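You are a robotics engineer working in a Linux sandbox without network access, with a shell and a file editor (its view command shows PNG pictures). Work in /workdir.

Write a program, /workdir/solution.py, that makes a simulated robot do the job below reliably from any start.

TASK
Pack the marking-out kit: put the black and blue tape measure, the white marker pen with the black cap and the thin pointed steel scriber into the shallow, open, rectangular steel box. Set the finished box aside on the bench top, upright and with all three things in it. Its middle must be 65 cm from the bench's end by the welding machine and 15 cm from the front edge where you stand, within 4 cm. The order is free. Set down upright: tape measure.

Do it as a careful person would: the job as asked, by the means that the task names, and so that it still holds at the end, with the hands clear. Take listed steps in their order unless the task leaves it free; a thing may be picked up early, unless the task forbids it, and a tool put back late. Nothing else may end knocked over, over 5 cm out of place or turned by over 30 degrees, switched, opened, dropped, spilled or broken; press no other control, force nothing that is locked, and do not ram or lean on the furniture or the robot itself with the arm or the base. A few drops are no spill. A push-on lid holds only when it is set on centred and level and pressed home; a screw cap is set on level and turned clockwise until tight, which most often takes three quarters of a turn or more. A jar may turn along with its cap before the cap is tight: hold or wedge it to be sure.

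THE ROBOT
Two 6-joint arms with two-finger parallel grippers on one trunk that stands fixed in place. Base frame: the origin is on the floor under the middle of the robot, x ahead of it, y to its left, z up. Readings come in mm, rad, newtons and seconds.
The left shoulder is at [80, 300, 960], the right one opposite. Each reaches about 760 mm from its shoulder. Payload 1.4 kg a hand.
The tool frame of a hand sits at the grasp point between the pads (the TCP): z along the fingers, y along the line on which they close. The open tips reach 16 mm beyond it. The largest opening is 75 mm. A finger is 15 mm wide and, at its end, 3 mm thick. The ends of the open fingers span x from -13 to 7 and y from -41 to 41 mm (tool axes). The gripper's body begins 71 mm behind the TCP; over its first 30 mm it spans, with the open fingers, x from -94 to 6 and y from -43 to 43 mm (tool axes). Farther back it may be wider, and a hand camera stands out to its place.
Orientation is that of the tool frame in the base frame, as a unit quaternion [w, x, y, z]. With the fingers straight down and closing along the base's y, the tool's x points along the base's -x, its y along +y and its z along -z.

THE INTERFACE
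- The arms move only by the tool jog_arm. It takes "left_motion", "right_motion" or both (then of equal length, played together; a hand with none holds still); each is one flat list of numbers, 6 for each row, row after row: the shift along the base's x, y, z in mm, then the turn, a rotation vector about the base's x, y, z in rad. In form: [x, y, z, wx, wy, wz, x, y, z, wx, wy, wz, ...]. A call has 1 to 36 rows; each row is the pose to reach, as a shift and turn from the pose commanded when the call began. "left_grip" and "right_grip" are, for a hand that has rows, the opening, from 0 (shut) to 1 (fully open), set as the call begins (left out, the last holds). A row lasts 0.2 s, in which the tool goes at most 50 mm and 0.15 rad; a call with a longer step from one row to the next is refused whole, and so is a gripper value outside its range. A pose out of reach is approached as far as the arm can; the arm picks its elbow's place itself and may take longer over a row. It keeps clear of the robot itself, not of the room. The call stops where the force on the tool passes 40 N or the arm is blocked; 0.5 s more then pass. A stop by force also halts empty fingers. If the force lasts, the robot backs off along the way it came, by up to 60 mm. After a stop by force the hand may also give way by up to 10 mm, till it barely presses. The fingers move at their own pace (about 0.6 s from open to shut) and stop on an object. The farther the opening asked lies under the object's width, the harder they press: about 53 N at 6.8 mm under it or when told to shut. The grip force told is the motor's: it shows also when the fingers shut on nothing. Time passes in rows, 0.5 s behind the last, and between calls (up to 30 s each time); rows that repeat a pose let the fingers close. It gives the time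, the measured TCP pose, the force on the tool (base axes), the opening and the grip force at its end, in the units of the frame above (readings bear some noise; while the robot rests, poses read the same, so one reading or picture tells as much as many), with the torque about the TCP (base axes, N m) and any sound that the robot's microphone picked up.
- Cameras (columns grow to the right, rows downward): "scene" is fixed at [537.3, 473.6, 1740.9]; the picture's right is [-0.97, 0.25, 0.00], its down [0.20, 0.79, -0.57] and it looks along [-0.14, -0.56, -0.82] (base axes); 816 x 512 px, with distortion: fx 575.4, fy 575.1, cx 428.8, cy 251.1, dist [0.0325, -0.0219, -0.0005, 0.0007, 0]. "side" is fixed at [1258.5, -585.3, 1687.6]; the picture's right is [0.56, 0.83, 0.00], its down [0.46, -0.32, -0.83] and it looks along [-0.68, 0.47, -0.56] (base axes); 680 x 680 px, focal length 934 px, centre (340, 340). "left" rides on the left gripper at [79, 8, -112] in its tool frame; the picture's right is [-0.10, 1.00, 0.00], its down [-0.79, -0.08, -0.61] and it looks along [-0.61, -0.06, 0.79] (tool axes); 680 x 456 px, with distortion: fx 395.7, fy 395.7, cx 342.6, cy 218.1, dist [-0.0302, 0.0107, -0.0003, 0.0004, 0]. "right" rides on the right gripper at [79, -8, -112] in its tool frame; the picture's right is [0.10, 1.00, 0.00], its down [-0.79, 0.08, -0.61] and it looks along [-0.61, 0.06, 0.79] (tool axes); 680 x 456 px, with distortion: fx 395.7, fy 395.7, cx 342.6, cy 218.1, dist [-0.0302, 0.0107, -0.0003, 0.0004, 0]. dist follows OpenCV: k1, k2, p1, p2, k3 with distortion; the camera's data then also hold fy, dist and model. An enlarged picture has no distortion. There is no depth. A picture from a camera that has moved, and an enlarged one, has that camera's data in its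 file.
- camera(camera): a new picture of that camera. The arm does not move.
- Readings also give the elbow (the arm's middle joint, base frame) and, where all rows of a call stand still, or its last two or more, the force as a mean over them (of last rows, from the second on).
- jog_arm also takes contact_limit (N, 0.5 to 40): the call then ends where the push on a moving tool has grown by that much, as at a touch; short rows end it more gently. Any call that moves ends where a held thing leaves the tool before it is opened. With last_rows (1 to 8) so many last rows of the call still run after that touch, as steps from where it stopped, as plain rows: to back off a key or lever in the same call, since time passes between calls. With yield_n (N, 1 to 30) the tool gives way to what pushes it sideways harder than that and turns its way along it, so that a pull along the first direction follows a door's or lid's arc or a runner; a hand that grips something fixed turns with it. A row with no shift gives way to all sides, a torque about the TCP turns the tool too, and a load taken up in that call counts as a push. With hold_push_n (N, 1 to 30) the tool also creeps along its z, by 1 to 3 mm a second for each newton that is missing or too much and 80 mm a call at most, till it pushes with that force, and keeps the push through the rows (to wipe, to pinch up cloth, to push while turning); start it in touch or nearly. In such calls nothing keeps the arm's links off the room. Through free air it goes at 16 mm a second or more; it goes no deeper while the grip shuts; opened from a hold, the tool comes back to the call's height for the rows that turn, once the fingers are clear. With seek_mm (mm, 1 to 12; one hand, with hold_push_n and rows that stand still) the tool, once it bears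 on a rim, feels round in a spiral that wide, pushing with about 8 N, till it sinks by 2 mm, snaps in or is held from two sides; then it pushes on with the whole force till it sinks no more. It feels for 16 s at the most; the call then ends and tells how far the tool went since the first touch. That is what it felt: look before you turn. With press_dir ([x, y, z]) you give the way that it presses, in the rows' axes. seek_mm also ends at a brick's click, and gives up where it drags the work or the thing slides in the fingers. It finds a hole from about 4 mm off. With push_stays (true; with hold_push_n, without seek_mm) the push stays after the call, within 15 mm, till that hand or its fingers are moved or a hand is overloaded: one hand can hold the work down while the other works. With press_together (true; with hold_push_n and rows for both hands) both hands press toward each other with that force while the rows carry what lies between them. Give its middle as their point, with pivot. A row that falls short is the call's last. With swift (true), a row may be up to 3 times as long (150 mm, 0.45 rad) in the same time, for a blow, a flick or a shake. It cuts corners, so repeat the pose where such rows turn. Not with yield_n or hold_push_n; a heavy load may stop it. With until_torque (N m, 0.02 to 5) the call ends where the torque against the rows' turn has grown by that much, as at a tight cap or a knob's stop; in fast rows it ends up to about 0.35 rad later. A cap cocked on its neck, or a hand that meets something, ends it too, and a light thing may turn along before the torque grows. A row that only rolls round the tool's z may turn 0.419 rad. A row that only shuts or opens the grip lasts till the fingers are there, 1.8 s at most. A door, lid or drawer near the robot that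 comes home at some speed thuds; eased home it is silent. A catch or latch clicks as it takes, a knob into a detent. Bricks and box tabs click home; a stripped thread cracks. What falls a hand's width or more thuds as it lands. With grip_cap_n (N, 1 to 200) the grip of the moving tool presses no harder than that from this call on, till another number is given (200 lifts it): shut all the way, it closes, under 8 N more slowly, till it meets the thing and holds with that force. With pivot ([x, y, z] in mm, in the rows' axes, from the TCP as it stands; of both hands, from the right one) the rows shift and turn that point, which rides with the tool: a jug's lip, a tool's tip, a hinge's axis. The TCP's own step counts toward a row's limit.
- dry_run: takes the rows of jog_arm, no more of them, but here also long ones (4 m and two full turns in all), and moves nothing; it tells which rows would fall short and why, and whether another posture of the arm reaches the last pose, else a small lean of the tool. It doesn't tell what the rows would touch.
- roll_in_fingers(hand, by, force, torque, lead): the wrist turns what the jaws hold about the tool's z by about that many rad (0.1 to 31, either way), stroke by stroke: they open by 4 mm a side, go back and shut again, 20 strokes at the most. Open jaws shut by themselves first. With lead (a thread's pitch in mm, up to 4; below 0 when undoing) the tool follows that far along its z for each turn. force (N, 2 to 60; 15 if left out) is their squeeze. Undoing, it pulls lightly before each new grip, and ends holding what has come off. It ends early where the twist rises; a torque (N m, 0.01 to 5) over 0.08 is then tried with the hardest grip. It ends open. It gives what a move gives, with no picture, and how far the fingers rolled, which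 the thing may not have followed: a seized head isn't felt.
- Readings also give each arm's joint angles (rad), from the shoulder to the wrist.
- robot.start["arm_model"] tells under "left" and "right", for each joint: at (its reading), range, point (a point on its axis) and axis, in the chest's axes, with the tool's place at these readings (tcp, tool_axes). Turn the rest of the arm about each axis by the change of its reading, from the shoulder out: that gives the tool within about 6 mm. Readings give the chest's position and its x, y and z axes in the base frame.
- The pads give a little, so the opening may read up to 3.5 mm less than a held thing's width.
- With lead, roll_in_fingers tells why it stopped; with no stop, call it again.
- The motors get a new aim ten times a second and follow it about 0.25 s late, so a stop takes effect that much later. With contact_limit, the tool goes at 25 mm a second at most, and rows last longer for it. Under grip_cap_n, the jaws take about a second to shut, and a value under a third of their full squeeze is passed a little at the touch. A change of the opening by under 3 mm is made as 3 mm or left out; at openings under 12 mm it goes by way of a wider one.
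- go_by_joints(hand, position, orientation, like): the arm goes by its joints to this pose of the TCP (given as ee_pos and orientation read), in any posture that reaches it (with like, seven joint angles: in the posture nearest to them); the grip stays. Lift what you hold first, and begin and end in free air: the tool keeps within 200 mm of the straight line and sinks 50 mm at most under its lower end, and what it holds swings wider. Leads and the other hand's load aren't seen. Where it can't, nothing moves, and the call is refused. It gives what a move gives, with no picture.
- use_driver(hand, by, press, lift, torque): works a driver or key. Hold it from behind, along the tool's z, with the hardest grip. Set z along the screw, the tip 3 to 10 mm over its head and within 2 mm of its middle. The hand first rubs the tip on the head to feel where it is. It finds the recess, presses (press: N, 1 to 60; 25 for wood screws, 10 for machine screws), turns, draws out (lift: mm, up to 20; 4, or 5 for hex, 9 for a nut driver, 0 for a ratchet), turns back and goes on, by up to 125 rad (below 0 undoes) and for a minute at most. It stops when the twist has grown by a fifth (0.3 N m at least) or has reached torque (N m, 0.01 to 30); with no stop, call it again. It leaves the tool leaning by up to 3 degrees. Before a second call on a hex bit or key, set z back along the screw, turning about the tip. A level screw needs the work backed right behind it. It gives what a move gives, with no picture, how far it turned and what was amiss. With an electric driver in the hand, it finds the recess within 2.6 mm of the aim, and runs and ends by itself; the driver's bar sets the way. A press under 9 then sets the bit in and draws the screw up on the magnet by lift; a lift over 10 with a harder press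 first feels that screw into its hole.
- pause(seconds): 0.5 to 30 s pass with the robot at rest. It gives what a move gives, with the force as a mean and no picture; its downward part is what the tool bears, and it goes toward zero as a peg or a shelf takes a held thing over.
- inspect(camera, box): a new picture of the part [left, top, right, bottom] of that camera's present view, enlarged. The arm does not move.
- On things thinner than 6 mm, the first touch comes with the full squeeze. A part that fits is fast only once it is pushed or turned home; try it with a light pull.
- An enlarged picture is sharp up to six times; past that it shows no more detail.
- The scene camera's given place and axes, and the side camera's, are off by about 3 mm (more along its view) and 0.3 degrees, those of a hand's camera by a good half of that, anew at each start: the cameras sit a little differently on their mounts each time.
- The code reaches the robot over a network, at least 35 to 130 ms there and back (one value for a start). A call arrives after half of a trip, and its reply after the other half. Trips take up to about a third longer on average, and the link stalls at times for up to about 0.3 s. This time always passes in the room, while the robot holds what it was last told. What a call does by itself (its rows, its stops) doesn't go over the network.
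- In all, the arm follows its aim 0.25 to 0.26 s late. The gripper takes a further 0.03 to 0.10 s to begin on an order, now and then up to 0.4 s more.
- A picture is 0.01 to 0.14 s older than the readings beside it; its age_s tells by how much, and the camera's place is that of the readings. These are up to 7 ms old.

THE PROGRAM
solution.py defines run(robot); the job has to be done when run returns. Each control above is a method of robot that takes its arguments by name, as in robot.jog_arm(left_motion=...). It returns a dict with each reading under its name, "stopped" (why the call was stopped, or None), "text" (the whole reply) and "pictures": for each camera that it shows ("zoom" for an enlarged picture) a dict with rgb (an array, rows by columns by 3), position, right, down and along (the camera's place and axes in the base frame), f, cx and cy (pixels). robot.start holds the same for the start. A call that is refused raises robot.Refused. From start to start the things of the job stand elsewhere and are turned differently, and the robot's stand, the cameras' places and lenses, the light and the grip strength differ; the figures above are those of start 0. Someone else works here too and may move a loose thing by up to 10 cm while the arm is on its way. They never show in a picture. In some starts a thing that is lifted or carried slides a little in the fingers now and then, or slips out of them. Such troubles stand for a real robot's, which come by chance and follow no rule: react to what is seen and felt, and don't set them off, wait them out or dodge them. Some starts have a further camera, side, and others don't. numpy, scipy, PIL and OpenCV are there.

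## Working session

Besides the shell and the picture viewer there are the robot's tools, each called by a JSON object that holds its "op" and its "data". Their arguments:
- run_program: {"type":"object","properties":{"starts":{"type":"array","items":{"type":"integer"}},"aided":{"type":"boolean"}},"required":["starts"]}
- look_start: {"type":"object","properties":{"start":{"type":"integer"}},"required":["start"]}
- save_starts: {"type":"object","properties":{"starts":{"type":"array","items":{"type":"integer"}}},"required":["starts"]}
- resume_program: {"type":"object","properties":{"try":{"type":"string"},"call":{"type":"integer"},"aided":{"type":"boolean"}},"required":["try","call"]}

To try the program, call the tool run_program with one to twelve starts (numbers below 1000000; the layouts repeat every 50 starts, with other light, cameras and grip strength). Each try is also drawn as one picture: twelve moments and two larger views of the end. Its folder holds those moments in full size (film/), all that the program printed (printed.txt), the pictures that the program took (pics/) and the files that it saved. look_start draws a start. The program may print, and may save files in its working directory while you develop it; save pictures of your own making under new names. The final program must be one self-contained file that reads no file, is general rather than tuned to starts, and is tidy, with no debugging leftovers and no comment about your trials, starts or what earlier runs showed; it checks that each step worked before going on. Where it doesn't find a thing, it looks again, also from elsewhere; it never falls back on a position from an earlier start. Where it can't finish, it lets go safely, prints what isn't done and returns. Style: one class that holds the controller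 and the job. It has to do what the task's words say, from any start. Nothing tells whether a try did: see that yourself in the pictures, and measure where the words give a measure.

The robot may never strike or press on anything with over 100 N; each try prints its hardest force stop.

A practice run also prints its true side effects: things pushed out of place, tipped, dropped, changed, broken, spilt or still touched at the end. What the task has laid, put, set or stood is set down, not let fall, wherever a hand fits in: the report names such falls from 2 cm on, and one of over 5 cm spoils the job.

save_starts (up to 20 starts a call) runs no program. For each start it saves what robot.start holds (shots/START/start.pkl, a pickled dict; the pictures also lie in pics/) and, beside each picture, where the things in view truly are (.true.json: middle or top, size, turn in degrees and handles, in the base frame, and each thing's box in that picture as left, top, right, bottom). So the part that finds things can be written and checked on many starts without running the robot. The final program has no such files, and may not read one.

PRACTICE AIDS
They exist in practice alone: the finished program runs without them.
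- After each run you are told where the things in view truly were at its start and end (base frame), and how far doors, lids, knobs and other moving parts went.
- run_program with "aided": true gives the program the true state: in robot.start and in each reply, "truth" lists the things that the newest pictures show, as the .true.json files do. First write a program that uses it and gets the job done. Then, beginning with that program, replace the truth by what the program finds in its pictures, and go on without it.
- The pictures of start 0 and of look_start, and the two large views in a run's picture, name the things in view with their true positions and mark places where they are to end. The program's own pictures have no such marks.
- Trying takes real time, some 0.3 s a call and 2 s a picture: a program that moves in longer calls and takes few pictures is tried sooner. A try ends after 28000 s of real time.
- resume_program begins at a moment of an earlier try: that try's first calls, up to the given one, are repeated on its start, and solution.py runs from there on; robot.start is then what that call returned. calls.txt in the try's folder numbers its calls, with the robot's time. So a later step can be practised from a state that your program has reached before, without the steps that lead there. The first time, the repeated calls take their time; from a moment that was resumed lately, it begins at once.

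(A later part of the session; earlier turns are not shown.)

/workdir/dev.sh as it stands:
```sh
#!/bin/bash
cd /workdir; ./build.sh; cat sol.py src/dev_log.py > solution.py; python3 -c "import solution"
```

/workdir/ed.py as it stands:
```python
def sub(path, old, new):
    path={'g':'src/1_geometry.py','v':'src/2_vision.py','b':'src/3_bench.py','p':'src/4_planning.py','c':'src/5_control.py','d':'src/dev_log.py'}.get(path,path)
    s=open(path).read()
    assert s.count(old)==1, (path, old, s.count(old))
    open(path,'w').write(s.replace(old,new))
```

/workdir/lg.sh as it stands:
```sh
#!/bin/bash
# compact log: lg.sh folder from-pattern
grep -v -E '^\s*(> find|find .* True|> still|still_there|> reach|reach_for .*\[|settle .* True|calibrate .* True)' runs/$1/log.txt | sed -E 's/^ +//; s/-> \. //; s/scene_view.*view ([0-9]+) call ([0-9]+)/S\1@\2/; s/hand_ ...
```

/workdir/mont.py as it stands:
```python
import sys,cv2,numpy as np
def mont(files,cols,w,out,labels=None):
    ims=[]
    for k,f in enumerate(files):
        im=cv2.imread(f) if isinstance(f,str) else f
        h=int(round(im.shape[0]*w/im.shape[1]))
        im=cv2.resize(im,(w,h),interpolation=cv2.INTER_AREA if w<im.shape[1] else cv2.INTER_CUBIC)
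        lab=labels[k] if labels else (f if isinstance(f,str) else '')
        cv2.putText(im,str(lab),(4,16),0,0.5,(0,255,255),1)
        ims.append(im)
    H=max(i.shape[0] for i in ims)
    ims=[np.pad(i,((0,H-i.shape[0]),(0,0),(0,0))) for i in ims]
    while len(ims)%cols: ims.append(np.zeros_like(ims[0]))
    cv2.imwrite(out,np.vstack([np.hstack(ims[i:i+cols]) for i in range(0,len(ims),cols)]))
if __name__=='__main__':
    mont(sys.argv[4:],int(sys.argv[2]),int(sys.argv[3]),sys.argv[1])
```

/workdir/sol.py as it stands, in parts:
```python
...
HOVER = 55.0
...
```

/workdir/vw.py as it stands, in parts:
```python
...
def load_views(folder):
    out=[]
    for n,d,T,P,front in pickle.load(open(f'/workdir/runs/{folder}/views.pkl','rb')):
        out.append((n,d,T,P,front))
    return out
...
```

{"op": "run_program", "data": {"starts": [224,243,202,207,213,219,231,238,244,247], "aided": true}}

```text
start 224: the program ran to its end; ended at 546 s after 250 calls; force stops 0; side effects: none; picture: runs/025_start224/film.png
truly, at the start (base frame, mm): tape measure middle [395.0, -207.0, 933.0], turned -8.0 degrees; steel tray top [485.0, -8.0, 903.0], turned -14.0 degrees; scriber middle [433.0, 284.0, 905.0], turned 145.0 degrees; steel tray middle [485.0, -8.0, 915.0], turned -14.0 degrees; marker pen middle [622.0, 155.0, 909.0], turned -26.0 degrees; front strip on the welding bench top [500.0, -70.0, 900.0], turned -90.0 degrees
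truly, at the end (base frame, mm): tape measure middle [562.0, -159.0, 937.0], turned 74.0 degrees; steel tray top [487.0, -136.0, 903.0], turned -13.0 degrees; scriber middle [471.0, -93.0, 908.0], turned 166.0 degrees; steel tray middle [487.0, -136.0, 915.0], turned -13.0 degrees; marker pen middle [448.0, -162.0, 912.0], turned -14.0 degrees; front strip on the welding bench top [500.0, -70.0, 900.0], turned -90.0 degrees
pretend scriber [59.6  7.9 -0. ]
pretend box [-85.2  45.1   0.1]
pretend marker [-80.1 -14.8  -0.2]
pretend box [ 33.2 -10.9  -0.3]
pretend tape [ -3.5 -50.7  -0.2]
pretend box [-33.2  82.6   0.1]
pretend box [-24.5  13.4  -0.1]
The kit is packed and set aside.

start 243: the program ran to its end; ended at 522 s after 214 calls; force stops 0; side effects: none; picture: runs/025_start243/film.png
truly, at the start (base frame, mm): tape measure middle [563.0, -265.0, 933.0], turned 13.0 degrees; steel tray top [467.0, -47.0, 903.0], turned -79.0 degrees; scriber middle [495.0, 233.0, 905.0], turned -178.0 degrees; steel tray middle [467.0, -47.0, 915.0], turned -79.0 degrees; marker pen middle [630.0, 78.0, 909.0], turned 73.0 degrees; front strip on the welding bench top [500.0, -120.0, 900.0], turned -90.0 degrees
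truly, at the end (base frame, mm): tape measure middle [538.0, -279.0, 937.0], turned 12.0 degrees; steel tray top [506.0, -205.0, 903.0], turned -77.0 degrees; scriber middle [524.0, -175.0, 908.0], turned 117.0 degrees; steel tray middle [506.0, -205.0, 915.0], turned -77.0 degrees; marker pen middle [474.0, -179.0, 913.0], turned 111.0 degrees; front strip on the welding bench top [500.0, -120.0, 900.0], turned -90.0 degrees
pretend scriber [-25.9 -27.8  -0.2]
pretend box [23.7 -8.1  0.1]
pretend marker [  1.4 -31.2  -0.1]
pretend box [26.3 22.2 -0.1]
pretend tape [-17.7  -7.8   0. ]
pretend box [ -3.3 -20.7  -0.3]
The kit is packed and set aside.

start 202: the program ran to its end; ended at 528 s after 234 calls; force stops 0; side effects: none; picture: runs/025_start202/film.png
truly, at the start (base frame, mm): tape measure middle [630.0, -237.0, 933.0], turned 169.0 degrees; steel tray top [612.0, -20.0, 903.0], turned -177.0 degrees; scriber middle [500.0, 265.0, 905.0], turned -98.0 degrees; steel tray middle [612.0, -20.0, 915.0], turned -177.0 degrees; marker pen middle [665.0, 244.0, 909.0], turned -138.0 degrees; front strip on the welding bench top [600.0, -120.0, 900.0], turned -90.0 degrees
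truly, at the end (base frame, mm): tape measure middle [579.0, -237.0, 937.0], turned -176.0 degrees; steel tray top [611.0, -207.0, 903.0], turned -177.0 degrees; scriber middle [594.0, -198.0, 908.0], turned -178.0 degrees; steel tray middle [611.0, -207.0, 915.0], turned -177.0 degrees; marker pen middle [582.0, -167.0, 913.0], turned -177.0 degrees; front strip on the welding bench top [600.0, -120.0, 900.0], turned -90.0 degrees
pretend scriber [ 12.6 -11.9  -0.1]
pretend box [-28.5  -4.9   0.1]
pretend marker [20.3 -9.5  0.1]
pretend box [-38.6  78.6   0.2]
pretend tape [ 11.2 -11.7  -0. ]
pretend box [-17.3  17.7   0.2]
The kit is packed and set aside.

start 207: the program ran to its end; ended at 478 s after 211 calls; force stops 0; side effects: none; picture: runs/025_start207/film.png
truly, at the start (base frame, mm): tape measure middle [551.0, -149.0, 933.0], turned -56.0 degrees; steel tray top [551.0, -6.0, 903.0], turned 180.0 degrees; scriber middle [520.0, 363.0, 905.0], turned 8.0 degrees; steel tray middle [551.0, -6.0, 915.0], turned 180.0 degrees; marker pen middle [720.0, 187.0, 909.0], turned -161.0 degrees; front strip on the welding bench top [600.0, -20.0, 900.0], turned -90.0 degrees
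truly, at the end (base frame, mm): tape measure middle [656.0, -116.0, 937.0], turned -3.0 degrees; steel tray top [602.0, -90.0, 903.0], turned -178.0 degrees; scriber middle [604.0, -80.0, 908.0], turned 2.0 degrees; steel tray middle [602.0, -90.0, 915.0], turned -178.0 degrees; marker pen middle [592.0, -43.0, 912.0], turned -177.0 degrees; front strip on the welding bench top [600.0, -20.0, 900.0], turned -90.0 degrees
pretend scriber [21.9 12.9  0.1]
pretend box [ 6.  15.1  0.3]
pretend marker [ -0.7 -80.4   0. ]
pretend box [-18.3  29.9   0.1]
pretend tape [-16.3  13.7  -0. ]
pretend box [-26.3 -39.    0.1]
The kit is packed and set aside.

start 213: the program ran to its end; ended at 644 s after 280 calls; force stops 0; side effects: none; picture: runs/025_start213/film.png
truly, at the start (base frame, mm): tape measure middle [538.0, -218.0, 933.0], turned -64.0 degrees; steel tray top [460.0, -3.0, 903.0], turned 177.0 degrees; scriber middle [525.0, 302.0, 905.0], turned -103.0 degrees; steel tray middle [460.0, -3.0, 915.0], turned 177.0 degrees; marker pen middle [622.0, 278.0, 909.0], turned -66.0 degrees; front strip on the welding bench top [500.0, -20.0, 900.0], turned -90.0 degrees
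truly, at the end (base frame, mm): tape measure middle [460.0, -129.0, 937.0], turned -7.0 degrees; steel tray top [514.0, -96.0, 903.0], turned 176.0 degrees; scriber middle [521.0, -94.0, 908.0], turned 175.0 degrees; steel tray middle [514.0, -96.0, 915.0], turned 176.0 degrees; marker pen middle [502.0, -71.0, 912.0], turned -5.0 degrees; front strip on the welding bench top [500.0, -20.0, 900.0], turned -90.0 degrees
pretend scriber [21.4 14.2  0.3]
pretend box [-18.5 -45.2  -0.3]
pretend marker [30.6  1.7  0.1]
pretend box [-34.7  -4.1  -0.2]
pretend tape [ 13.1 -29.8  -0.3]
pretend box [20.5 -2.1 -0. ]
pretend box [-0.3 32.  -0. ]
The kit is packed and set aside.

start 219: the program ran to its end; ended at 508 s after 231 calls; force stops 0; side effects: none; picture: runs/025_start219/film.png
truly, at the start (base frame, mm): tape measure middle [335.0, -302.0, 933.0], turned 110.0 degrees; steel tray top [422.0, -31.0, 903.0], turned -97.0 degrees; scriber middle [359.0, 158.0, 905.0], turned 148.0 degrees; steel tray middle [422.0, -31.0, 915.0], turned -97.0 degrees; marker pen middle [585.0, 185.0, 909.0], turned 131.0 degrees; front strip on the welding bench top [450.0, -120.0, 900.0], turned -90.0 degrees
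truly, at the end (base frame, mm): tape measure middle [465.0, -287.0, 937.0], turned 173.0 degrees; steel tray top [464.0, -212.0, 903.0], turned -97.0 degrees; scriber middle [442.0, -176.0, 908.0], turned 69.0 degrees; steel tray middle [464.0, -212.0, 915.0], turned -97.0 degrees; marker pen middle [497.0, -189.0, 912.0], turned 83.0 degrees; front strip on the welding bench top [450.0, -120.0, 900.0], turned -90.0 degrees
pretend scriber [64.3 42.5  0.3]
pretend box [19.6  9.8  0.4]
pretend marker [-9.3 25.4 -0. ]
pretend box [-46.9  72.9  -0.1]
pretend tape [ 86.9 -28.2   0.3]
pretend box [-18.1 -12.   -0. ]
pretend box [ 20.7 -14.5  -0.3]
The kit is packed and set aside.

start 231: the program ran to its end; ended at 552 s after 242 calls; force stops 0; side effects: none; picture: runs/025_start231/film.png
truly, at the start (base frame, mm): tape measure middle [494.0, -179.0, 933.0], turned 169.0 degrees; steel tray top [484.0, 16.0, 903.0], turned -171.0 degrees; scriber middle [431.0, 135.0, 905.0], turned -168.0 degrees; steel tray middle [484.0, 16.0, 915.0], turned -171.0 degrees; marker pen middle [591.0, 201.0, 909.0], turned -157.0 degrees; front strip on the welding bench top [500.0, -120.0, 900.0], turned -90.0 degrees
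truly, at the end (base frame, mm): tape measure middle [491.0, -238.0, 937.0], turned -172.0 degrees; scriber middle [487.0, -198.0, 908.0], turned -171.0 degrees; steel tray middle [510.0, -200.0, 915.0], turned -172.0 degrees; marker pen middle [480.0, -168.0, 913.0], turned -172.0 degrees; front strip on the welding bench top [500.0, -120.0, 900.0], turned -90.0 degrees
pretend scriber [-16.5  22.2  -0.2]
pretend box [-27.5  14.4   0.1]
pretend marker [ 13.  -21.7   0.1]
pretend box [-0.8 15.4 -0.1]
pretend tape [-80.2  19.3  -0.2]
pretend box [-30.8  50.    0.3]
pretend box [  1.1 -21.8  -0.1]
The kit is packed and set aside.

start 238: the program ran to its end; ended at 518 s after 226 calls; force stops 0; side effects: none; picture: runs/025_start238/film.png
truly, at the start (base frame, mm): tape measure middle [551.0, -218.0, 933.0], turned -21.0 degrees; steel tray top [457.0, -45.0, 903.0], turned -14.0 degrees; scriber middle [459.0, 345.0, 905.0], turned -130.0 degrees; steel tray middle [457.0, -45.0, 915.0], turned -14.0 degrees; marker pen middle [571.0, 178.0, 909.0], turned -176.0 degrees; front strip on the welding bench top [500.0, -70.0, 900.0], turned -90.0 degrees
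truly, at the end (base frame, mm): tape measure middle [595.0, -196.0, 937.0], turned 78.0 degrees; steel tray top [509.0, -161.0, 903.0], turned -12.0 degrees; scriber middle [506.0, -127.0, 908.0], turned 168.0 degrees; steel tray middle [509.0, -161.0, 915.0], turned -12.0 degrees; marker pen middle [481.0, -163.0, 913.0], turned 168.0 degrees; front strip on the welding bench top [500.0, -70.0, 900.0], turned -90.0 degrees
pretend scriber [-21.4  -6.7  -0. ]
pretend box [10.  17.1  0.2]
pretend marker [ 7.3 33.3 -0.2]
pretend box [-5.8 14.   0.1]
pretend tape [-20.4  22.3  -0. ]
pretend box [26.  -1.  -0.3]
pretend box [14.6 34.7 -0.1]
The kit is packed and set aside.

start 244: the program ran to its end; ended at 576 s after 259 calls; force stops 0; side effects: none; picture: runs/025_start244/film.png
truly, at the start (base frame, mm): tape measure middle [526.0, -339.0, 933.0], turned -54.0 degrees; steel tray top [447.0, -108.0, 903.0], turned -93.0 degrees; scriber middle [453.0, 86.0, 905.0], turned -180.0 degrees; steel tray middle [447.0, -108.0, 915.0], turned -93.0 degrees; marker pen middle [597.0, 132.0, 909.0], turned 120.0 degrees; front strip on the welding bench top [500.0, -120.0, 900.0], turned -90.0 degrees
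truly, at the end (base frame, mm): tape measure middle [475.0, -303.0, 941.0], turned -18.0 degrees; steel tray top [508.0, -203.0, 903.0], turned -108.0 degrees; scriber middle [480.0, -170.0, 908.0], turned 63.0 degrees; steel tray middle [508.0, -203.0, 915.0], turned -108.0 degrees; marker pen middle [532.0, -184.0, 913.0], turned 72.0 degrees; front strip on the welding bench top [500.0, -120.0, 900.0], turned -90.0 degrees
pretend scriber [21.  -0.6  0.1]
pretend box [-29.1   3.5   0.2]
pretend marker [-21.5  -6.7  -0. ]
pretend box [35.6 -8.   0.1]
pretend tape [ 10.2 -19.9  -0. ]
pretend box [-22.5  -9.2   0.2]
pretend box [-14.5 -22.4  -0.1]
Not done: the tape measure isn't seen upright in the box.

start 247: the program ran to its end; ended at 563 s after 264 calls; force stops 0; side effects: none; picture: runs/025_start247/film.png
truly, at the start (base frame, mm): tape measure middle [429.0, -342.0, 933.0], turned -8.0 degrees; steel tray top [471.0, -41.0, 903.0], turned 16.0 degrees; scriber middle [440.0, 276.0, 905.0], turned -31.0 degrees; steel tray middle [471.0, -41.0, 915.0], turned 16.0 degrees; marker pen middle [619.0, 126.0, 909.0], turned -143.0 degrees; front strip on the welding bench top [500.0, -120.0, 900.0], turned -90.0 degrees; cotton rag middle [762.0, -582.0, 901.0], its own corners [[637.0, -484.0, 901.0], [663.0, -701.0, 901.0], [879.0, -677.0, 901.0], [856.0, -460.0, 901.0]], 100% lying open
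truly, at the end (base frame, mm): tape measure middle [443.0, -244.0, 937.0], turned -66.0 degrees; steel tray top [513.0, -208.0, 903.0], turned 25.0 degrees; scriber middle [529.0, -171.0, 908.0], turned 10.0 degrees; steel tray middle [513.0, -208.0, 915.0], turned 25.0 degrees; marker pen middle [538.0, -196.0, 912.0], turned -168.0 degrees; front strip on the welding bench top [500.0, -120.0, 900.0], turned -90.0 degrees
pretend scriber [ 32.6 -11.8   0.1]
pretend box [-24.2  12.1   0.3]
pretend marker [-67.4   6.1  -0.1]
pretend box [ -0.5 -43.4  -0. ]
pretend tape [ 23.6 -66.5   0.1]
pretend box [ -0.2 -63.9   0.1]
pretend box [17.7  3.9  0.1]
The kit is packed and set aside.
```

```bash
cd /workdir && python3 sm.py '025*'; ./lg.sh 025_start244 'pack tape' 1400 | head -20
```

```text
025 202   S[gone][noreach] S~[noreach] S+1+2 M[gone][noreach] M-1[gone][nodown]+1 T+2 B[gone][noreach] B [2, -8] cal 31/42 ['calls 234']
025 207   S[gone][noreach] S-2[gone][nodown]+0 M[gone][noreach] M-3[gone][nodown]-3 T+0 B[gone][noreach] B [3, 9] cal 31/37 ['calls 211']
025 213   S[gone][noreach] S+1[gone][nodown]+3 M[gone][noreach] M~[noreach] M-0-0 T[gone][noreach] T[gone][nodown][gone][nodown][bench]-1 T+3 B[gone][noreach] B[gone][noreach] B [-2, 9] cal 41/46 ['calls 280']
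025 219   S[gone][noreach] S+1[gone][nodown]+7 M[gone][noreach] M[gone][noreach] M-10[gone][nodown]-1 T[gone][noreach] T[gone][nodown]+11 B[gone][noreach] B [-2, -10] cal 39/41 ['calls 231']
025 224   S[gone][noreach] S-1[gone][nodown][gone][nodown]+1 M[gone][noreach] M-2[gone][nodown]-2 T[gone][noreach] T[gone][noreach] T+12 B[gone][noreach] B[gone][noreach] B [-17, 15] cal 39/48 ['calls 250']
025 231   S[gone][noreach] S+2[gone][nodown]+2 M[gone][noreach] M-3[gone][nodown]-1 T[gone][noreach] T[gone][nodown]+3 B[gone][noreach] B[gone][noreach] B [-2, -3] cal 37/43 ['calls 242']
025 238   S[gone][noreach] S-0[gone][nodown]+1 M[gone][noreach] M-0[gone][nodown]+0 T[gone][noreach] T[gone][nodown]+3 B[gone][noreach] B [-5, -9] cal 32/47 ['calls 226']
025 243   S[gone][noreach] S-2[gone][nodown]-2(10) M[gone][noreach] M+13 M-8-1 T+2 B[gone][noreach] B [-6, -12] cal 28/44 ['calls 214']
025 244   S+7 S+1[gone][nodown]+2 M[gone][noreach] M+3[gone][nodown]+2 T[gone][noreach] T[gone][nodown]+0 B[gone][noreach] B[gone][noreach] B[lost tape] [-4, -9] cal 35/49 ['calls 259']
025 247   S[gone][noreach] S+0[gone][nodown]-0 M[gone][noreach] M+12 M-5-4 T[gone][noreach] T[gone][nodown]+2 B B [0, -3] cal 34/45 ['calls 264']
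> pack tape call 154|S65@156|c box r130 1.03 0.54 0.53 [440.9, -119.3, 1.5] err [-6.0, -5.0, 0.0] z915|S66@157|c tape r130 1.10 1.04 0.89 rival 0.79 [523.2, -342.1, 2.2] err [-3.0, -3.0, 1.0] z933
plan tape 903.00 [533.3, -362.0, 2.2] cost 0.2 right pick 0.1 tilt 20 ahead 0 open 75 put [444.5, -199.6, 3.1]
> carry tape . call 157|Hr67@159|Hr68@161|refined tape 0.52 [2.5, 11.7, 2.9]|S69@162|refined tape 0.31 [3.9, 0.9, 9.7]|reach_for right tape 75.00 -> None |carry tape -> None |S70@164|c box r130 1.03 0.54 0.50 [442.1, -119.4, 1.5] err [-5.0, -5.0, 1.0] z915|S71@165|c tape r130 1.00 0.94 0.78f rival 0.78 [523.1, -341.9, 2.2] err [-3.0, -3.0, -2.0] z933
plan tape 903.00 [523.1, -341.9, 2.2] cost 0.2 right pick 0.1 tilt 20 ahead 0 open 75 put [440.2, -206.2, 3.3]
> carry tape . call 165|Hr72@167|Hr73@169|refined tape 0.86 [5.9, -0.23, 0.0]|grip right 75.00 -> True F [1.7, 0.7, 0.4] open 75.0 call 170|grip right 0.00 -> True F [4.2, 0.0, 2.3] open 31.7 call 181|Hr74@185|refined box 0.52 [-1.02, -6.56, 4.61]|S75@186|refined box 0.52 [4.67, 1.37, -3.21]|set_down -> False |S76@188|c box r130 0.93 0.54 0.52 [441.3, -119.3, 1.5] err [-6.0, -5.0, 0.0] z915
plan tape 903.00 [523.1, -341.9, 2.2] 5.00 cost 2.2 right pick 0.1 tilt 20 ahead 0 open 75 put [445.2, -199.5, 3.1]|Hr77@190|refined box 0.84 [3.45, 4.88, -0.2]|touch [-4.51, -0.62, 0.24] F [4.3, 0.5, 4.1]|set_down -> True |grip right 43.00 -> True F [2.8, 0.7, 0.7] open 42.8 call 196|carry tape -> None |S78@199|c box r130 1.03 0.54 0.52 [441.9, -119.9, 1.5] err [-5.0, -6.0, 1.0] z915|Hr79@201|c tape r70 0.82 0.58 0.56 rival 0.52 [444.3, -197.6, 3.1] err [2.0, -1.0, 1.0] z937|pack tape -> True 
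> set_aside call 201|S80@203|c box r130 1.02 0.64 0.55 [441.0, -118.7, 1.5] err [-6.0, -5.0, -0.0] z915
> shift_box [505.5, -206.2] call 203|Hr81@205|Hr82@207|refined box 0.51 [14.4, -5.0, 3.4]|S83@208|refined box 0.41 [16.2, 5.7, 1.8]|reach_for right box 32.00 -> None |shift_box [505.5, -206.2] -> True |S84@210|c box r130 0.89 0.61 0.59 [441.2, -120.3, 1.5] err [-6.0, -6.0, 1.0] z915
> shift_box [505.1, -206.3] call 210|Hr85@212|calibrate right -> False [0.9, 0.6, -0.7, 1.6, -3.3, 2.7] scene [-0.8, 3.2, 5.2, -0.2, 0.3, 0.1]|calibrate right -> False [0.9, 0.6, -0.7, 1.6, -3.3, 2.7] scene [-0.8, 3.2, 5.2, -0.2, 0.3, 0.1]|Hr86@214|refined box 0.77 [-1.62, -3.56, -1.0]|S87@215|refined box 0.39 [-7.2, -8.7, 0.0]|reach_for right box 32.00 -> None |shift_box [505.1, -206.3] -> True |S88@217|c box r130 0.94 0.58 0.53 [441.4, -115.8, 1.5] err [-6.0, -2.0, 0.0] z915
> shift_box [505.0, -206.2] call 217|Hr89@219|calibrate right -> False [1.0, 0.7, -0.7, 1.6, -3.2, 2.4] scene [-0.6, 3.6, 5.9, -0.2, 0.3, 0.1]|calibrate right -> False [1.0, 0.7, -0.7, 1.6, -3.2, 2.4] scene [-0.6, 3.6, 5.9, -0.2, 0.3, 0.1]|Hr90@221|refined box 0.75 [4.6, -10.4, -0.8]|S91@222|refined box 0.38 [-9.4, -8.0, 5.6]|grip right 32.00 -> True F [0.0, 0.4, 1.6] open 32.4 call 223|grip right 0.00 -> True F [-1.3, 0.0, 0.5] open 2.8 call 233|grip right 32.00 -> True F [-4.9, 1.1, -1.7] open 31.7 call 236|shift_box [505.0, -206.2] -> True |S92@240|c box r130 0.88 0.60 0.59 [501.9, -205.9, 1.3] err [-6.0, -3.0, 0.0] z915|set_aside -> True 
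> pack scriber call 240|S93@241|c box r130 0.87 0.64 0.60 [501.1, -205.7, 1.3] err [-7.0, -3.0, -0.0] z915|Hr94@243|c scriber r70 0.92 0.76 0.70 [476.8, -170.7, 1.1] err [-3.0, -1.0, 0.0] z908|pack scriber -> True 
> pack marker call 243|S95@245|c box r130 0.87 0.70 0.52 [502.2, -206.0, 1.3] err [-6.0, -3.0, 1.0] z915|Hr96@247|c marker r70 1.08 0.80 0.33 [529.9, -181.1, 1.3] err [-2.0, 3.0, 1.0] z913|pack marker -> True 
> pack tape call 247|S97@249|c box r130 0.87 0.54 0.53 [501.1, -205.7, 1.3] err [-7.0, -3.0, 0.0] z915|Hr98@251|c tape r70 0.68 0.67 0.66f rival 0.66 [479.2, -280.6, 2.8] err [4.0, 22.0, -2.0] z941|S99@253|c tape r130 0.62f 0.55 0.55f rival 0.55 [485.3, -308.2, 3.3] err [10.0, -5.0, 24.0] z941|Hr100@255|c tape r160 0.76 0.74f 0.72f rival 0.74 [463.5, -317.6, 2.4] err [-11.0, -15.0, -26.0] z941|Hr101@257|c tape r160 0.71 0.70f 0.67 rival 0.70 [461.5, -317.8, 2.6] err [-14.0, -15.0, -11.0] z941|find tape -> False |pack tape -> False 
> set_aside call 257|S102@259|c box r130 0.87 0.51 0.51 [502.4, -205.5, 1.3] err [-6.0, -2.0, 1.0] z915|set_aside -> True 
END {'scriber': True, 'marker': True, 'tape': False, 'box': np.True_} calls 259|
```

```bash
cd /workdir && python3 vw.py 3 520 025_start244:79,88,90,91,98,99; python3 - <<'EOF'
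from vw import *
V=load_views('025_start244')
for k in (79,80,84,86,88,89,90,91,92,98): print(k,{n:(V[k][2][n]*[1,1,57.3,1]).round().tolist() for n in('tape','box')},(V[k][3]['tape']*[1,1,57.3]).round())
EOF
sed -n '/call 217/,/call 240/p' runs/025_start244/log.txt | cut -c1-150
```

```text
79 {'tape': [442.0, -197.0, -2.0, 937.0], 'box': [447.0, -114.0, -93.0, 915.0]} [ 446. -200.  178.]
80 {'tape': [442.0, -197.0, -2.0, 937.0], 'box': [447.0, -114.0, -93.0, 915.0]} [ 444. -198.  179.]
84 {'tape': [441.0, -219.0, -3.0, 941.0], 'box': [447.0, -114.0, -93.0, 915.0]} [ 424. -219.  175.]
86 {'tape': [441.0, -219.0, -3.0, 941.0], 'box': [447.0, -114.0, -93.0, 915.0]} [ 444. -198.  179.]
88 {'tape': [441.0, -219.0, -3.0, 941.0], 'box': [447.0, -114.0, -93.0, 915.0]} [ 444. -198.  179.]
89 {'tape': [441.0, -219.0, -3.0, 941.0], 'box': [447.0, -114.0, -93.0, 915.0]} [ 443. -194.  178.]
90 {'tape': [441.0, -219.0, -3.0, 941.0], 'box': [447.0, -114.0, -93.0, 915.0]} [ 443. -194.  178.]
91 {'tape': [441.0, -219.0, -3.0, 941.0], 'box': [447.0, -114.0, -93.0, 915.0]} [ 443. -194.  178.]
92 {'tape': [475.0, -303.0, -18.0, 941.0], 'box': [508.0, -203.0, -108.0, 915.0]} [ 487. -282.  163.]
98 {'tape': [475.0, -303.0, -18.0, 941.0], 'box': [508.0, -203.0, -108.0, 915.0]} [ 482. -281.  163.]
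     scene_view [441.2, -120.3, 1.5] 230.00 -> . view 88 call 217
     candidates box [441.2, -120.3, 1.5] 130 -> . 0.94 0.58 0.53 [441.4, -115.8, 1.5] err [-6.0, -2.0, 0.0] z915
   find box -> True 
   > shift_box [505.0, -206.2] call 217
     > reach_for right box [0.25, 0.71, 1.11, 1.12, 0.58, -1.21] 32.00 call 217
       calibrate right -> True [1.0, 0.7, -0.7, 1.6, -3.2, 2.4] scene [-0.6, 3.6, 5.9, -0.2, 0.3, 0.1]
       hand_view right -> . view 89 call 219
       > still_there right box call 220
         calibrate right -> False [1.0, 0.7, -0.7, 1.6, -3.2, 2.4] scene [-0.6, 3.6, 5.9, -0.2, 0.3, 0.1]
         calibrate right -> False [1.0, 0.7, -0.7, 1.6, -3.2, 2.4] scene [-0.6, 3.6, 5.9, -0.2, 0.3, 0.1]
         hand_view right -> . view 90 call 221
         refined box 0.75 [4.6, -10.4, -0.8]
         scene_view [441.4, -115.8, 1.5] 150.00 -> . view 91 call 222
         refined box 0.38 [-9.4, -8.0, 5.6]
       still_there right box -> [0.0, 0.0, 0.0] 
       grip right 32.00 -> True F [0.0, 0.4, 1.6] open 32.4 call 223
       settle right -> True miss [0.13, 1.56, 0.02]
       settle right -> True miss [1.56, -0.19, 0.1]
     reach_for right box 32.00 -> [0.25, 0.71, 1.11, 1.12, 0.58, -1.21] 
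     settle right -> True miss [0.08, -0.15, -1.11]
     grip right 0.00 -> True F [-1.3, 0.0, 0.5] open 2.8 call 233
     settle right 6.00 -> True miss [-0.67, -1.16, -0.28]
     grip right 32.00 -> True F [-4.9, 1.1, -1.7] open 31.7 call 236
     settle right -> True miss [0.04, -1.19, 0.07]
   shift_box [505.0, -206.2] -> True 
   > find box call 238
     scene_view [505.0, -206.2, 1.3] 230.00 -> . view 92 call 240
```

View /workdir/v/a.png

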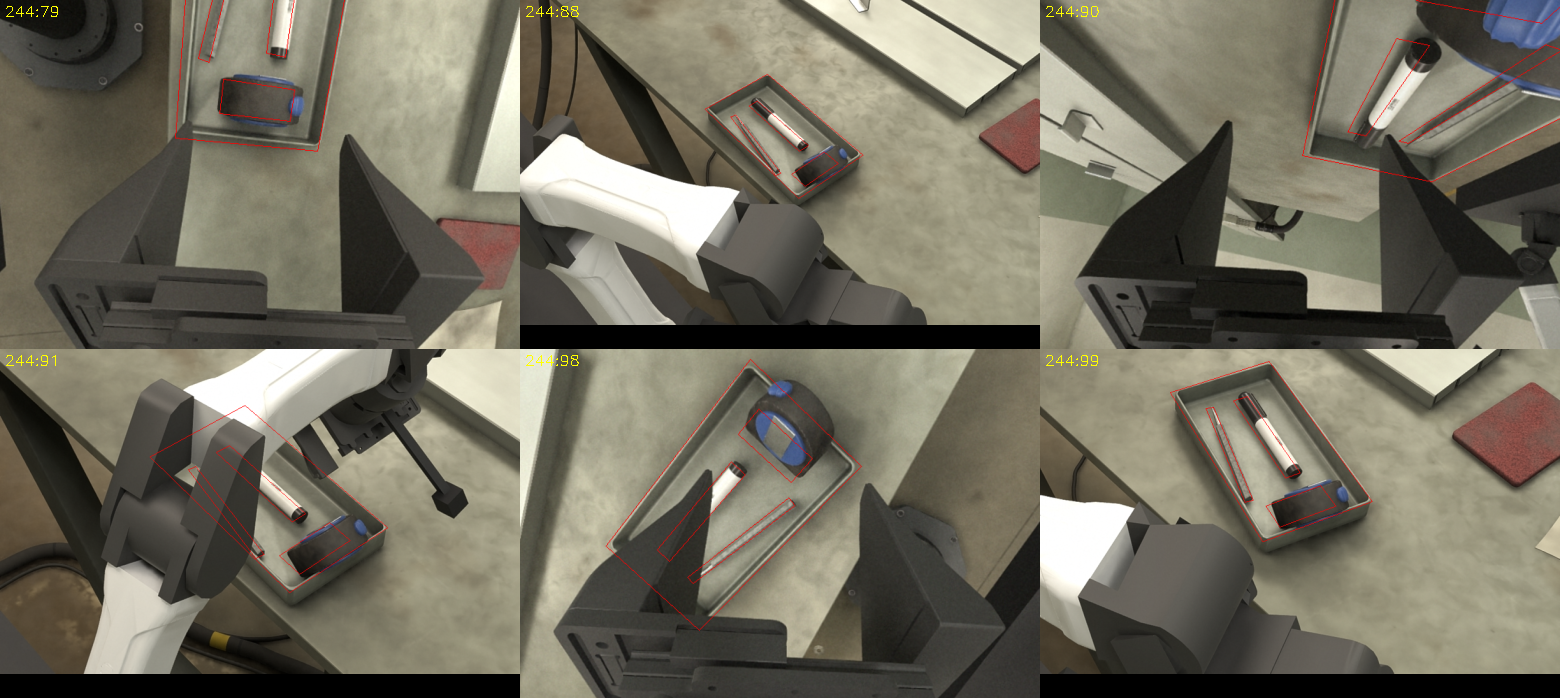

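```bash
cd /workdir && python3 - <<'EOF'
from ed import sub
sub('c','''frame), HOVER + (name == "tape") * 15)''','''frame), WAITING)''')
sub('c','''HOVER = 55.0
''','''HOVER, WAITING = 55.0, 78.0  # how high a load is carried, and how high an open hand waits: above even the tape
''')
EOF
./dev.sh
```

```text
(no output)
```

{"op": "run_program", "data": {"starts": [250,251,252,253,254,255,256,257,258,259,260,261], "aided": true}}

```text
start 250: the program ran to its end; ended at 394 s after 179 calls; force stops 0; side effects: none; picture: runs/026_start250/film.png
truly, at the start (base frame, mm): tape measure middle [478.0, -298.0, 933.0], turned -2.0 degrees; steel tray top [510.0, -60.0, 903.0], turned 4.0 degrees; scriber middle [468.0, 172.0, 905.0], turned -93.0 degrees; steel tray middle [510.0, -60.0, 915.0], turned 4.0 degrees; marker pen middle [552.0, 187.0, 909.0], turned 52.0 degrees; front strip on the welding bench top [500.0, -120.0, 900.0], turned -90.0 degrees
truly, at the end (base frame, mm): tape measure middle [425.0, -196.0, 937.0], turned 95.0 degrees; steel tray top [504.0, -202.0, 903.0], turned 4.0 degrees; scriber middle [541.0, -178.0, 908.0], turned -11.0 degrees; steel tray middle [504.0, -202.0, 915.0], turned 4.0 degrees; marker pen middle [539.0, -216.0, 914.0], turned -11.0 degrees; front strip on the welding bench top [500.0, -120.0, 900.0], turned -90.0 degrees
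The kit is packed and set aside.

start 251: the program ran to its end; ended at 413 s after 178 calls; force stops 0; side effects: none; picture: runs/026_start251/film.png
truly, at the start (base frame, mm): tape measure middle [523.0, -256.0, 933.0], turned 49.0 degrees; steel tray top [462.0, -35.0, 903.0], turned -89.0 degrees; scriber middle [424.0, 203.0, 905.0], turned 119.0 degrees; steel tray middle [462.0, -35.0, 915.0], turned -89.0 degrees; marker pen middle [623.0, 1.0, 909.0], turned -134.0 degrees; front strip on the welding bench top [500.0, -120.0, 900.0], turned -90.0 degrees
truly, at the end (base frame, mm): tape measure middle [506.0, -289.0, 937.0], turned 2.0 degrees; steel tray top [506.0, -204.0, 903.0], turned -89.0 degrees; scriber middle [481.0, -181.0, 908.0], turned 106.0 degrees; steel tray middle [506.0, -204.0, 915.0], turned -89.0 degrees; marker pen middle [535.0, -173.0, 913.0], turned -88.0 degrees; front strip on the welding bench top [500.0, -120.0, 900.0], turned -90.0 degrees
The kit is packed and set aside.

start 252: the program ran to its end; ended at 491 s after 216 calls; force stops 0; side effects: none; picture: runs/026_start252/film.png
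truly, at the start (base frame, mm): tape measure middle [630.0, -237.0, 933.0], turned 169.0 degrees; steel tray top [612.0, -20.0, 903.0], turned -177.0 degrees; scriber middle [500.0, 265.0, 905.0], turned -98.0 degrees; steel tray middle [612.0, -20.0, 915.0], turned -177.0 degrees; marker pen middle [665.0, 244.0, 909.0], turned -138.0 degrees; front strip on the welding bench top [600.0, -120.0, 900.0], turned -90.0 degrees
truly, at the end (base frame, mm): tape measure middle [550.0, -236.0, 937.0], turned -177.0 degrees; steel tray top [608.0, -204.0, 903.0], turned -177.0 degrees; scriber middle [590.0, -199.0, 908.0], turned -178.0 degrees; steel tray middle [608.0, -204.0, 915.0], turned -177.0 degrees; marker pen middle [603.0, -165.0, 913.0], turned -176.0 degrees; front strip on the welding bench top [600.0, -120.0, 900.0], turned -90.0 degrees
The kit is packed and set aside.

start 253: the program ran to its end; ended at 401 s after 177 calls; force stops 0; side effects: none; picture: runs/026_start253/film.png
truly, at the start (base frame, mm): tape measure middle [593.0, -185.0, 933.0], turned -145.0 degrees; steel tray top [445.0, -64.0, 903.0], turned 90.0 degrees; scriber middle [493.0, 182.0, 905.0], turned -146.0 degrees; steel tray middle [445.0, -64.0, 915.0], turned 90.0 degrees; marker pen middle [616.0, 114.0, 909.0], turned -97.0 degrees; front strip on the welding bench top [500.0, -120.0, 900.0], turned -90.0 degrees
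truly, at the end (base frame, mm): tape measure middle [504.0, -280.0, 937.0], turned -179.0 degrees; steel tray top [510.0, -202.0, 903.0], turned 89.0 degrees; scriber middle [491.0, -160.0, 908.0], turned 75.0 degrees; steel tray middle [510.0, -202.0, 915.0], turned 89.0 degrees; marker pen middle [519.0, -166.0, 913.0], turned -107.0 degrees; front strip on the welding bench top [500.0, -120.0, 900.0], turned -90.0 degrees
The kit is packed and set aside.

start 254: the program ran to its end; ended at 399 s after 179 calls; force stops 0; side effects: none; picture: runs/026_start254/film.png
truly, at the start (base frame, mm): tape measure middle [531.0, -299.0, 933.0], turned 38.0 degrees; steel tray top [517.0, -108.0, 903.0], turned -170.0 degrees; scriber middle [532.0, 266.0, 905.0], turned 69.0 degrees; steel tray middle [517.0, -108.0, 915.0], turned -170.0 degrees; marker pen middle [612.0, 118.0, 909.0], turned 155.0 degrees; front strip on the welding bench top [500.0, -120.0, 900.0], turned -90.0 degrees
truly, at the end (base frame, mm): tape measure middle [433.0, -224.0, 937.0], turned 99.0 degrees; steel tray top [513.0, -200.0, 903.0], turned -170.0 degrees; scriber middle [540.0, -170.0, 908.0], turned -5.0 degrees; steel tray middle [513.0, -200.0, 915.0], turned -170.0 degrees; marker pen middle [546.0, -212.0, 913.0], turned 175.0 degrees; front strip on the welding bench top [500.0, -120.0, 900.0], turned -90.0 degrees
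The kit is packed and set aside.

start 255: the program ran to its end; ended at 420 s after 190 calls; force stops 0; side effects: none; picture: runs/026_start255/film.png
truly, at the start (base frame, mm): tape measure middle [513.0, -248.0, 933.0], turned 131.0 degrees; steel tray top [620.0, 47.0, 903.0], turned 60.0 degrees; scriber middle [494.0, 330.0, 905.0], turned -116.0 degrees; steel tray middle [620.0, 47.0, 915.0], turned 60.0 degrees; marker pen middle [660.0, 322.0, 909.0], turned -106.0 degrees; front strip on the welding bench top [600.0, -20.0, 900.0], turned -90.0 degrees
truly, at the end (base frame, mm): tape measure middle [598.0, -151.0, 937.0], turned -150.0 degrees; steel tray top [605.0, -99.0, 903.0], turned 60.0 degrees; scriber middle [602.0, -107.0, 908.0], turned -157.0 degrees; steel tray middle [605.0, -99.0, 915.0], turned 60.0 degrees; marker pen middle [636.0, -59.0, 913.0], turned -166.0 degrees; front strip on the welding bench top [600.0, -20.0, 900.0], turned -90.0 degrees
The kit is packed and set aside.

start 256: the program ran to its end; ended at 448 s after 196 calls; force stops 0; side effects: none; picture: runs/026_start256/film.png
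truly, at the start (base frame, mm): tape measure middle [663.0, -202.0, 933.0], turned 46.0 degrees; steel tray top [574.0, 26.0, 903.0], turned 179.0 degrees; scriber middle [574.0, 381.0, 905.0], turned 25.0 degrees; steel tray middle [574.0, 26.0, 915.0], turned 179.0 degrees; marker pen middle [567.0, 239.0, 909.0], turned 56.0 degrees; front strip on the welding bench top [600.0, -20.0, 900.0], turned -90.0 degrees
truly, at the end (base frame, mm): tape measure middle [530.0, -101.0, 937.0], turned 76.0 degrees; steel tray top [607.0, -106.0, 903.0], turned 179.0 degrees; scriber middle [634.0, -130.0, 908.0], turned -16.0 degrees; steel tray middle [607.0, -106.0, 915.0], turned 179.0 degrees; marker pen middle [641.0, -109.0, 912.0], turned -16.0 degrees; front strip on the welding bench top [600.0, -20.0, 900.0], turned -90.0 degrees
The kit is packed and set aside.

start 257: the program ran to its end; ended at 441 s after 194 calls; force stops 0; side effects: none; picture: runs/026_start257/film.png
truly, at the start (base frame, mm): tape measure middle [551.0, -149.0, 933.0], turned -56.0 degrees; steel tray top [551.0, -6.0, 903.0], turned 180.0 degrees; scriber middle [520.0, 363.0, 905.0], turned 8.0 degrees; steel tray middle [551.0, -6.0, 915.0], turned 180.0 degrees; marker pen middle [720.0, 187.0, 909.0], turned -161.0 degrees; front strip on the welding bench top [600.0, -20.0, 900.0], turned -90.0 degrees
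truly, at the end (base frame, mm): tape measure middle [623.0, -122.0, 937.0], turned -1.0 degrees; steel tray top [607.0, -96.0, 903.0], turned -180.0 degrees; scriber middle [599.0, -92.0, 908.0], turned 0.0 degrees; steel tray middle [607.0, -96.0, 915.0], turned -180.0 degrees; marker pen middle [619.0, -47.0, 912.0], turned -177.0 degrees; front strip on the welding bench top [600.0, -20.0, 900.0], turned -90.0 degrees
The kit is packed and set aside.

start 258: the program ran to its end; ended at 420 s after 179 calls; force stops 0; side effects: none; picture: runs/026_start258/film.png
truly, at the start (base frame, mm): tape measure middle [447.0, -248.0, 933.0], turned -48.0 degrees; steel tray top [458.0, -36.0, 903.0], turned 93.0 degrees; scriber middle [488.0, 222.0, 905.0], turned 99.0 degrees; steel tray middle [458.0, -36.0, 915.0], turned 93.0 degrees; marker pen middle [604.0, 32.0, 909.0], turned -90.0 degrees; front strip on the welding bench top [500.0, -120.0, 900.0], turned -90.0 degrees
truly, at the end (base frame, mm): tape measure middle [511.0, -281.0, 937.0], turned 4.0 degrees; steel tray top [503.0, -201.0, 903.0], turned 93.0 degrees; scriber middle [477.0, -170.0, 908.0], turned 78.0 degrees; steel tray middle [503.0, -201.0, 915.0], turned 93.0 degrees; marker pen middle [514.0, -171.0, 913.0], turned -101.0 degrees; front strip on the welding bench top [500.0, -120.0, 900.0], turned -90.0 degrees
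The kit is packed and set aside.

start 259: the program ran to its end; ended at 423 s after 186 calls; force stops 0; side effects: none; picture: runs/026_start259/film.png
truly, at the start (base frame, mm): tape measure middle [529.0, -265.0, 933.0], turned 67.0 degrees; steel tray top [450.0, -20.0, 903.0], turned -90.0 degrees; scriber middle [465.0, 222.0, 905.0], turned -88.0 degrees; steel tray middle [450.0, -20.0, 915.0], turned -90.0 degrees; marker pen middle [620.0, 18.0, 909.0], turned 13.0 degrees; front strip on the welding bench top [500.0, -120.0, 900.0], turned -90.0 degrees
truly, at the end (base frame, mm): tape measure middle [500.0, -297.0, 937.0], turned -1.0 degrees; steel tray top [506.0, -213.0, 903.0], turned -89.0 degrees; scriber middle [481.0, -186.0, 908.0], turned -107.0 degrees; steel tray middle [506.0, -213.0, 915.0], turned -89.0 degrees; marker pen middle [529.0, -186.0, 913.0], turned -98.0 degrees; front strip on the welding bench top [500.0, -120.0, 900.0], turned -90.0 degrees
The kit is packed and set aside.

start 260: the program ran to its end; ended at 436 s after 197 calls; force stops 0; side effects: none; picture: runs/026_start260/film.png
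truly, at the start (base frame, mm): tape measure middle [585.0, -254.0, 933.0], turned 43.0 degrees; steel tray top [418.0, 32.0, 903.0], turned 89.0 degrees; scriber middle [503.0, 236.0, 905.0], turned -180.0 degrees; steel tray middle [418.0, 32.0, 915.0], turned 89.0 degrees; marker pen middle [573.0, 34.0, 909.0], turned 136.0 degrees; front strip on the welding bench top [500.0, -120.0, 900.0], turned -90.0 degrees
truly, at the end (base frame, mm): tape measure middle [519.0, -282.0, 937.0], turned -1.0 degrees; steel tray top [510.0, -204.0, 903.0], turned 89.0 degrees; scriber middle [532.0, -167.0, 908.0], turned 103.0 degrees; steel tray middle [510.0, -204.0, 915.0], turned 89.0 degrees; marker pen middle [498.0, -171.0, 913.0], turned 104.0 degrees; front strip on the welding bench top [500.0, -120.0, 900.0], turned -90.0 degrees
The kit is packed and set aside.

start 261: the program ran to its end; ended at 419 s after 185 calls; force stops 0; side effects: none; picture: runs/026_start261/film.png
truly, at the start (base frame, mm): tape measure middle [605.0, -276.0, 933.0], turned 29.0 degrees; steel tray top [527.0, -60.0, 903.0], turned 103.0 degrees; scriber middle [522.0, 225.0, 905.0], turned -50.0 degrees; steel tray middle [527.0, -60.0, 915.0], turned 103.0 degrees; marker pen middle [689.0, 132.0, 909.0], turned 94.0 degrees; front strip on the welding bench top [600.0, -120.0, 900.0], turned -90.0 degrees
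truly, at the end (base frame, mm): tape measure middle [602.0, -278.0, 937.0], turned -17.0 degrees; steel tray top [617.0, -198.0, 903.0], turned 74.0 degrees; scriber middle [641.0, -177.0, 908.0], turned -91.0 degrees; steel tray middle [617.0, -198.0, 915.0], turned 74.0 degrees; marker pen middle [617.0, -168.0, 912.0], turned 88.0 degrees; front strip on the welding bench top [600.0, -120.0, 900.0], turned -90.0 degrees
The kit is packed and set aside.
```

```bash
cd /workdir && python3 sm.py '026*'; cat t4.py | head -30; python3 t4.py 026
```

```text
026 250   S+0+1 M-1-2 T+5 B [-3, -7] cal 24/30 ['calls 179']
026 251   S+2+4 M-6[gone][nodown]-5 T+2 B [0, -11] cal 25/31 ['calls 178']
026 252   S-0[gone][nodown]-0 M-3[gone][nodown]-3 T[gone][nodown]+4 B[gone][noreach] B [-3, -3] cal 30/36 ['calls 216']
026 253   S+0-1 M-6+2 T+1 B [-3, -4] cal 25/29 ['calls 177']
026 254   S+1+2 M-2+2 T+0 B [0, -4] cal 25/29 ['calls 179']
026 255   S-2~-3 M-4+2 T+2 B [-2, 1] cal 24/28 ['calls 190']
026 256   S+1+2 M-1-1 T+9 B [2, -6] cal 24/29 ['calls 196']
026 257   S[gone][noreach] S-2+1(8) M-1-0 T-3 B [8, 5] cal 26/30 ['calls 194']
026 258   S+0+1 M-7[gone][nodown]-4 T+8 B [-1, -3] cal 27/31 ['calls 179']
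026 259   S+2+3 S[gone][noreach] M-3+1 T+4 B [-3, -20] cal 26/32 ['calls 186']
026 260   S[gone][noreach] S+1+4 M-2+0 T[slip][nodown] T+4 B [-6, -11] cal 29/34 ['calls 197']
026 261   S+1+7 M+3+8 T-2 B [8, -3] cal 20/34 ['calls 185']
from vw import *
import glob,re
for p in sorted(glob.glob('runs/0*/views.pkl')):
    f=p.split('/')[1]
    if f[:3]<sys.argv[1]: continue
    V=load_views(f); L=open(f'runs/{f}/log.txt').read()
    for name in ORDER+('box',):
        m=re.search(r'> (carry %s|%s).*?grip \w+ 0.00'%(name,'shift_box' if name=='box' else 'zzz'),L,re.S)
        last=max(map(int,re.findall(r'view (\d+) call',L[:m.end()] if m else L)))
        T=[(k,v[2][name]) for k,v in enumerate(V[:last+1]) if name in v[2]]
        for (k,a),(k2,b) in zip(T,T[1:]):
            if length(a[:2]-b[:2])>12: print(f,name,'view',k2,'of',last,a.round(1),b.round(1))
```

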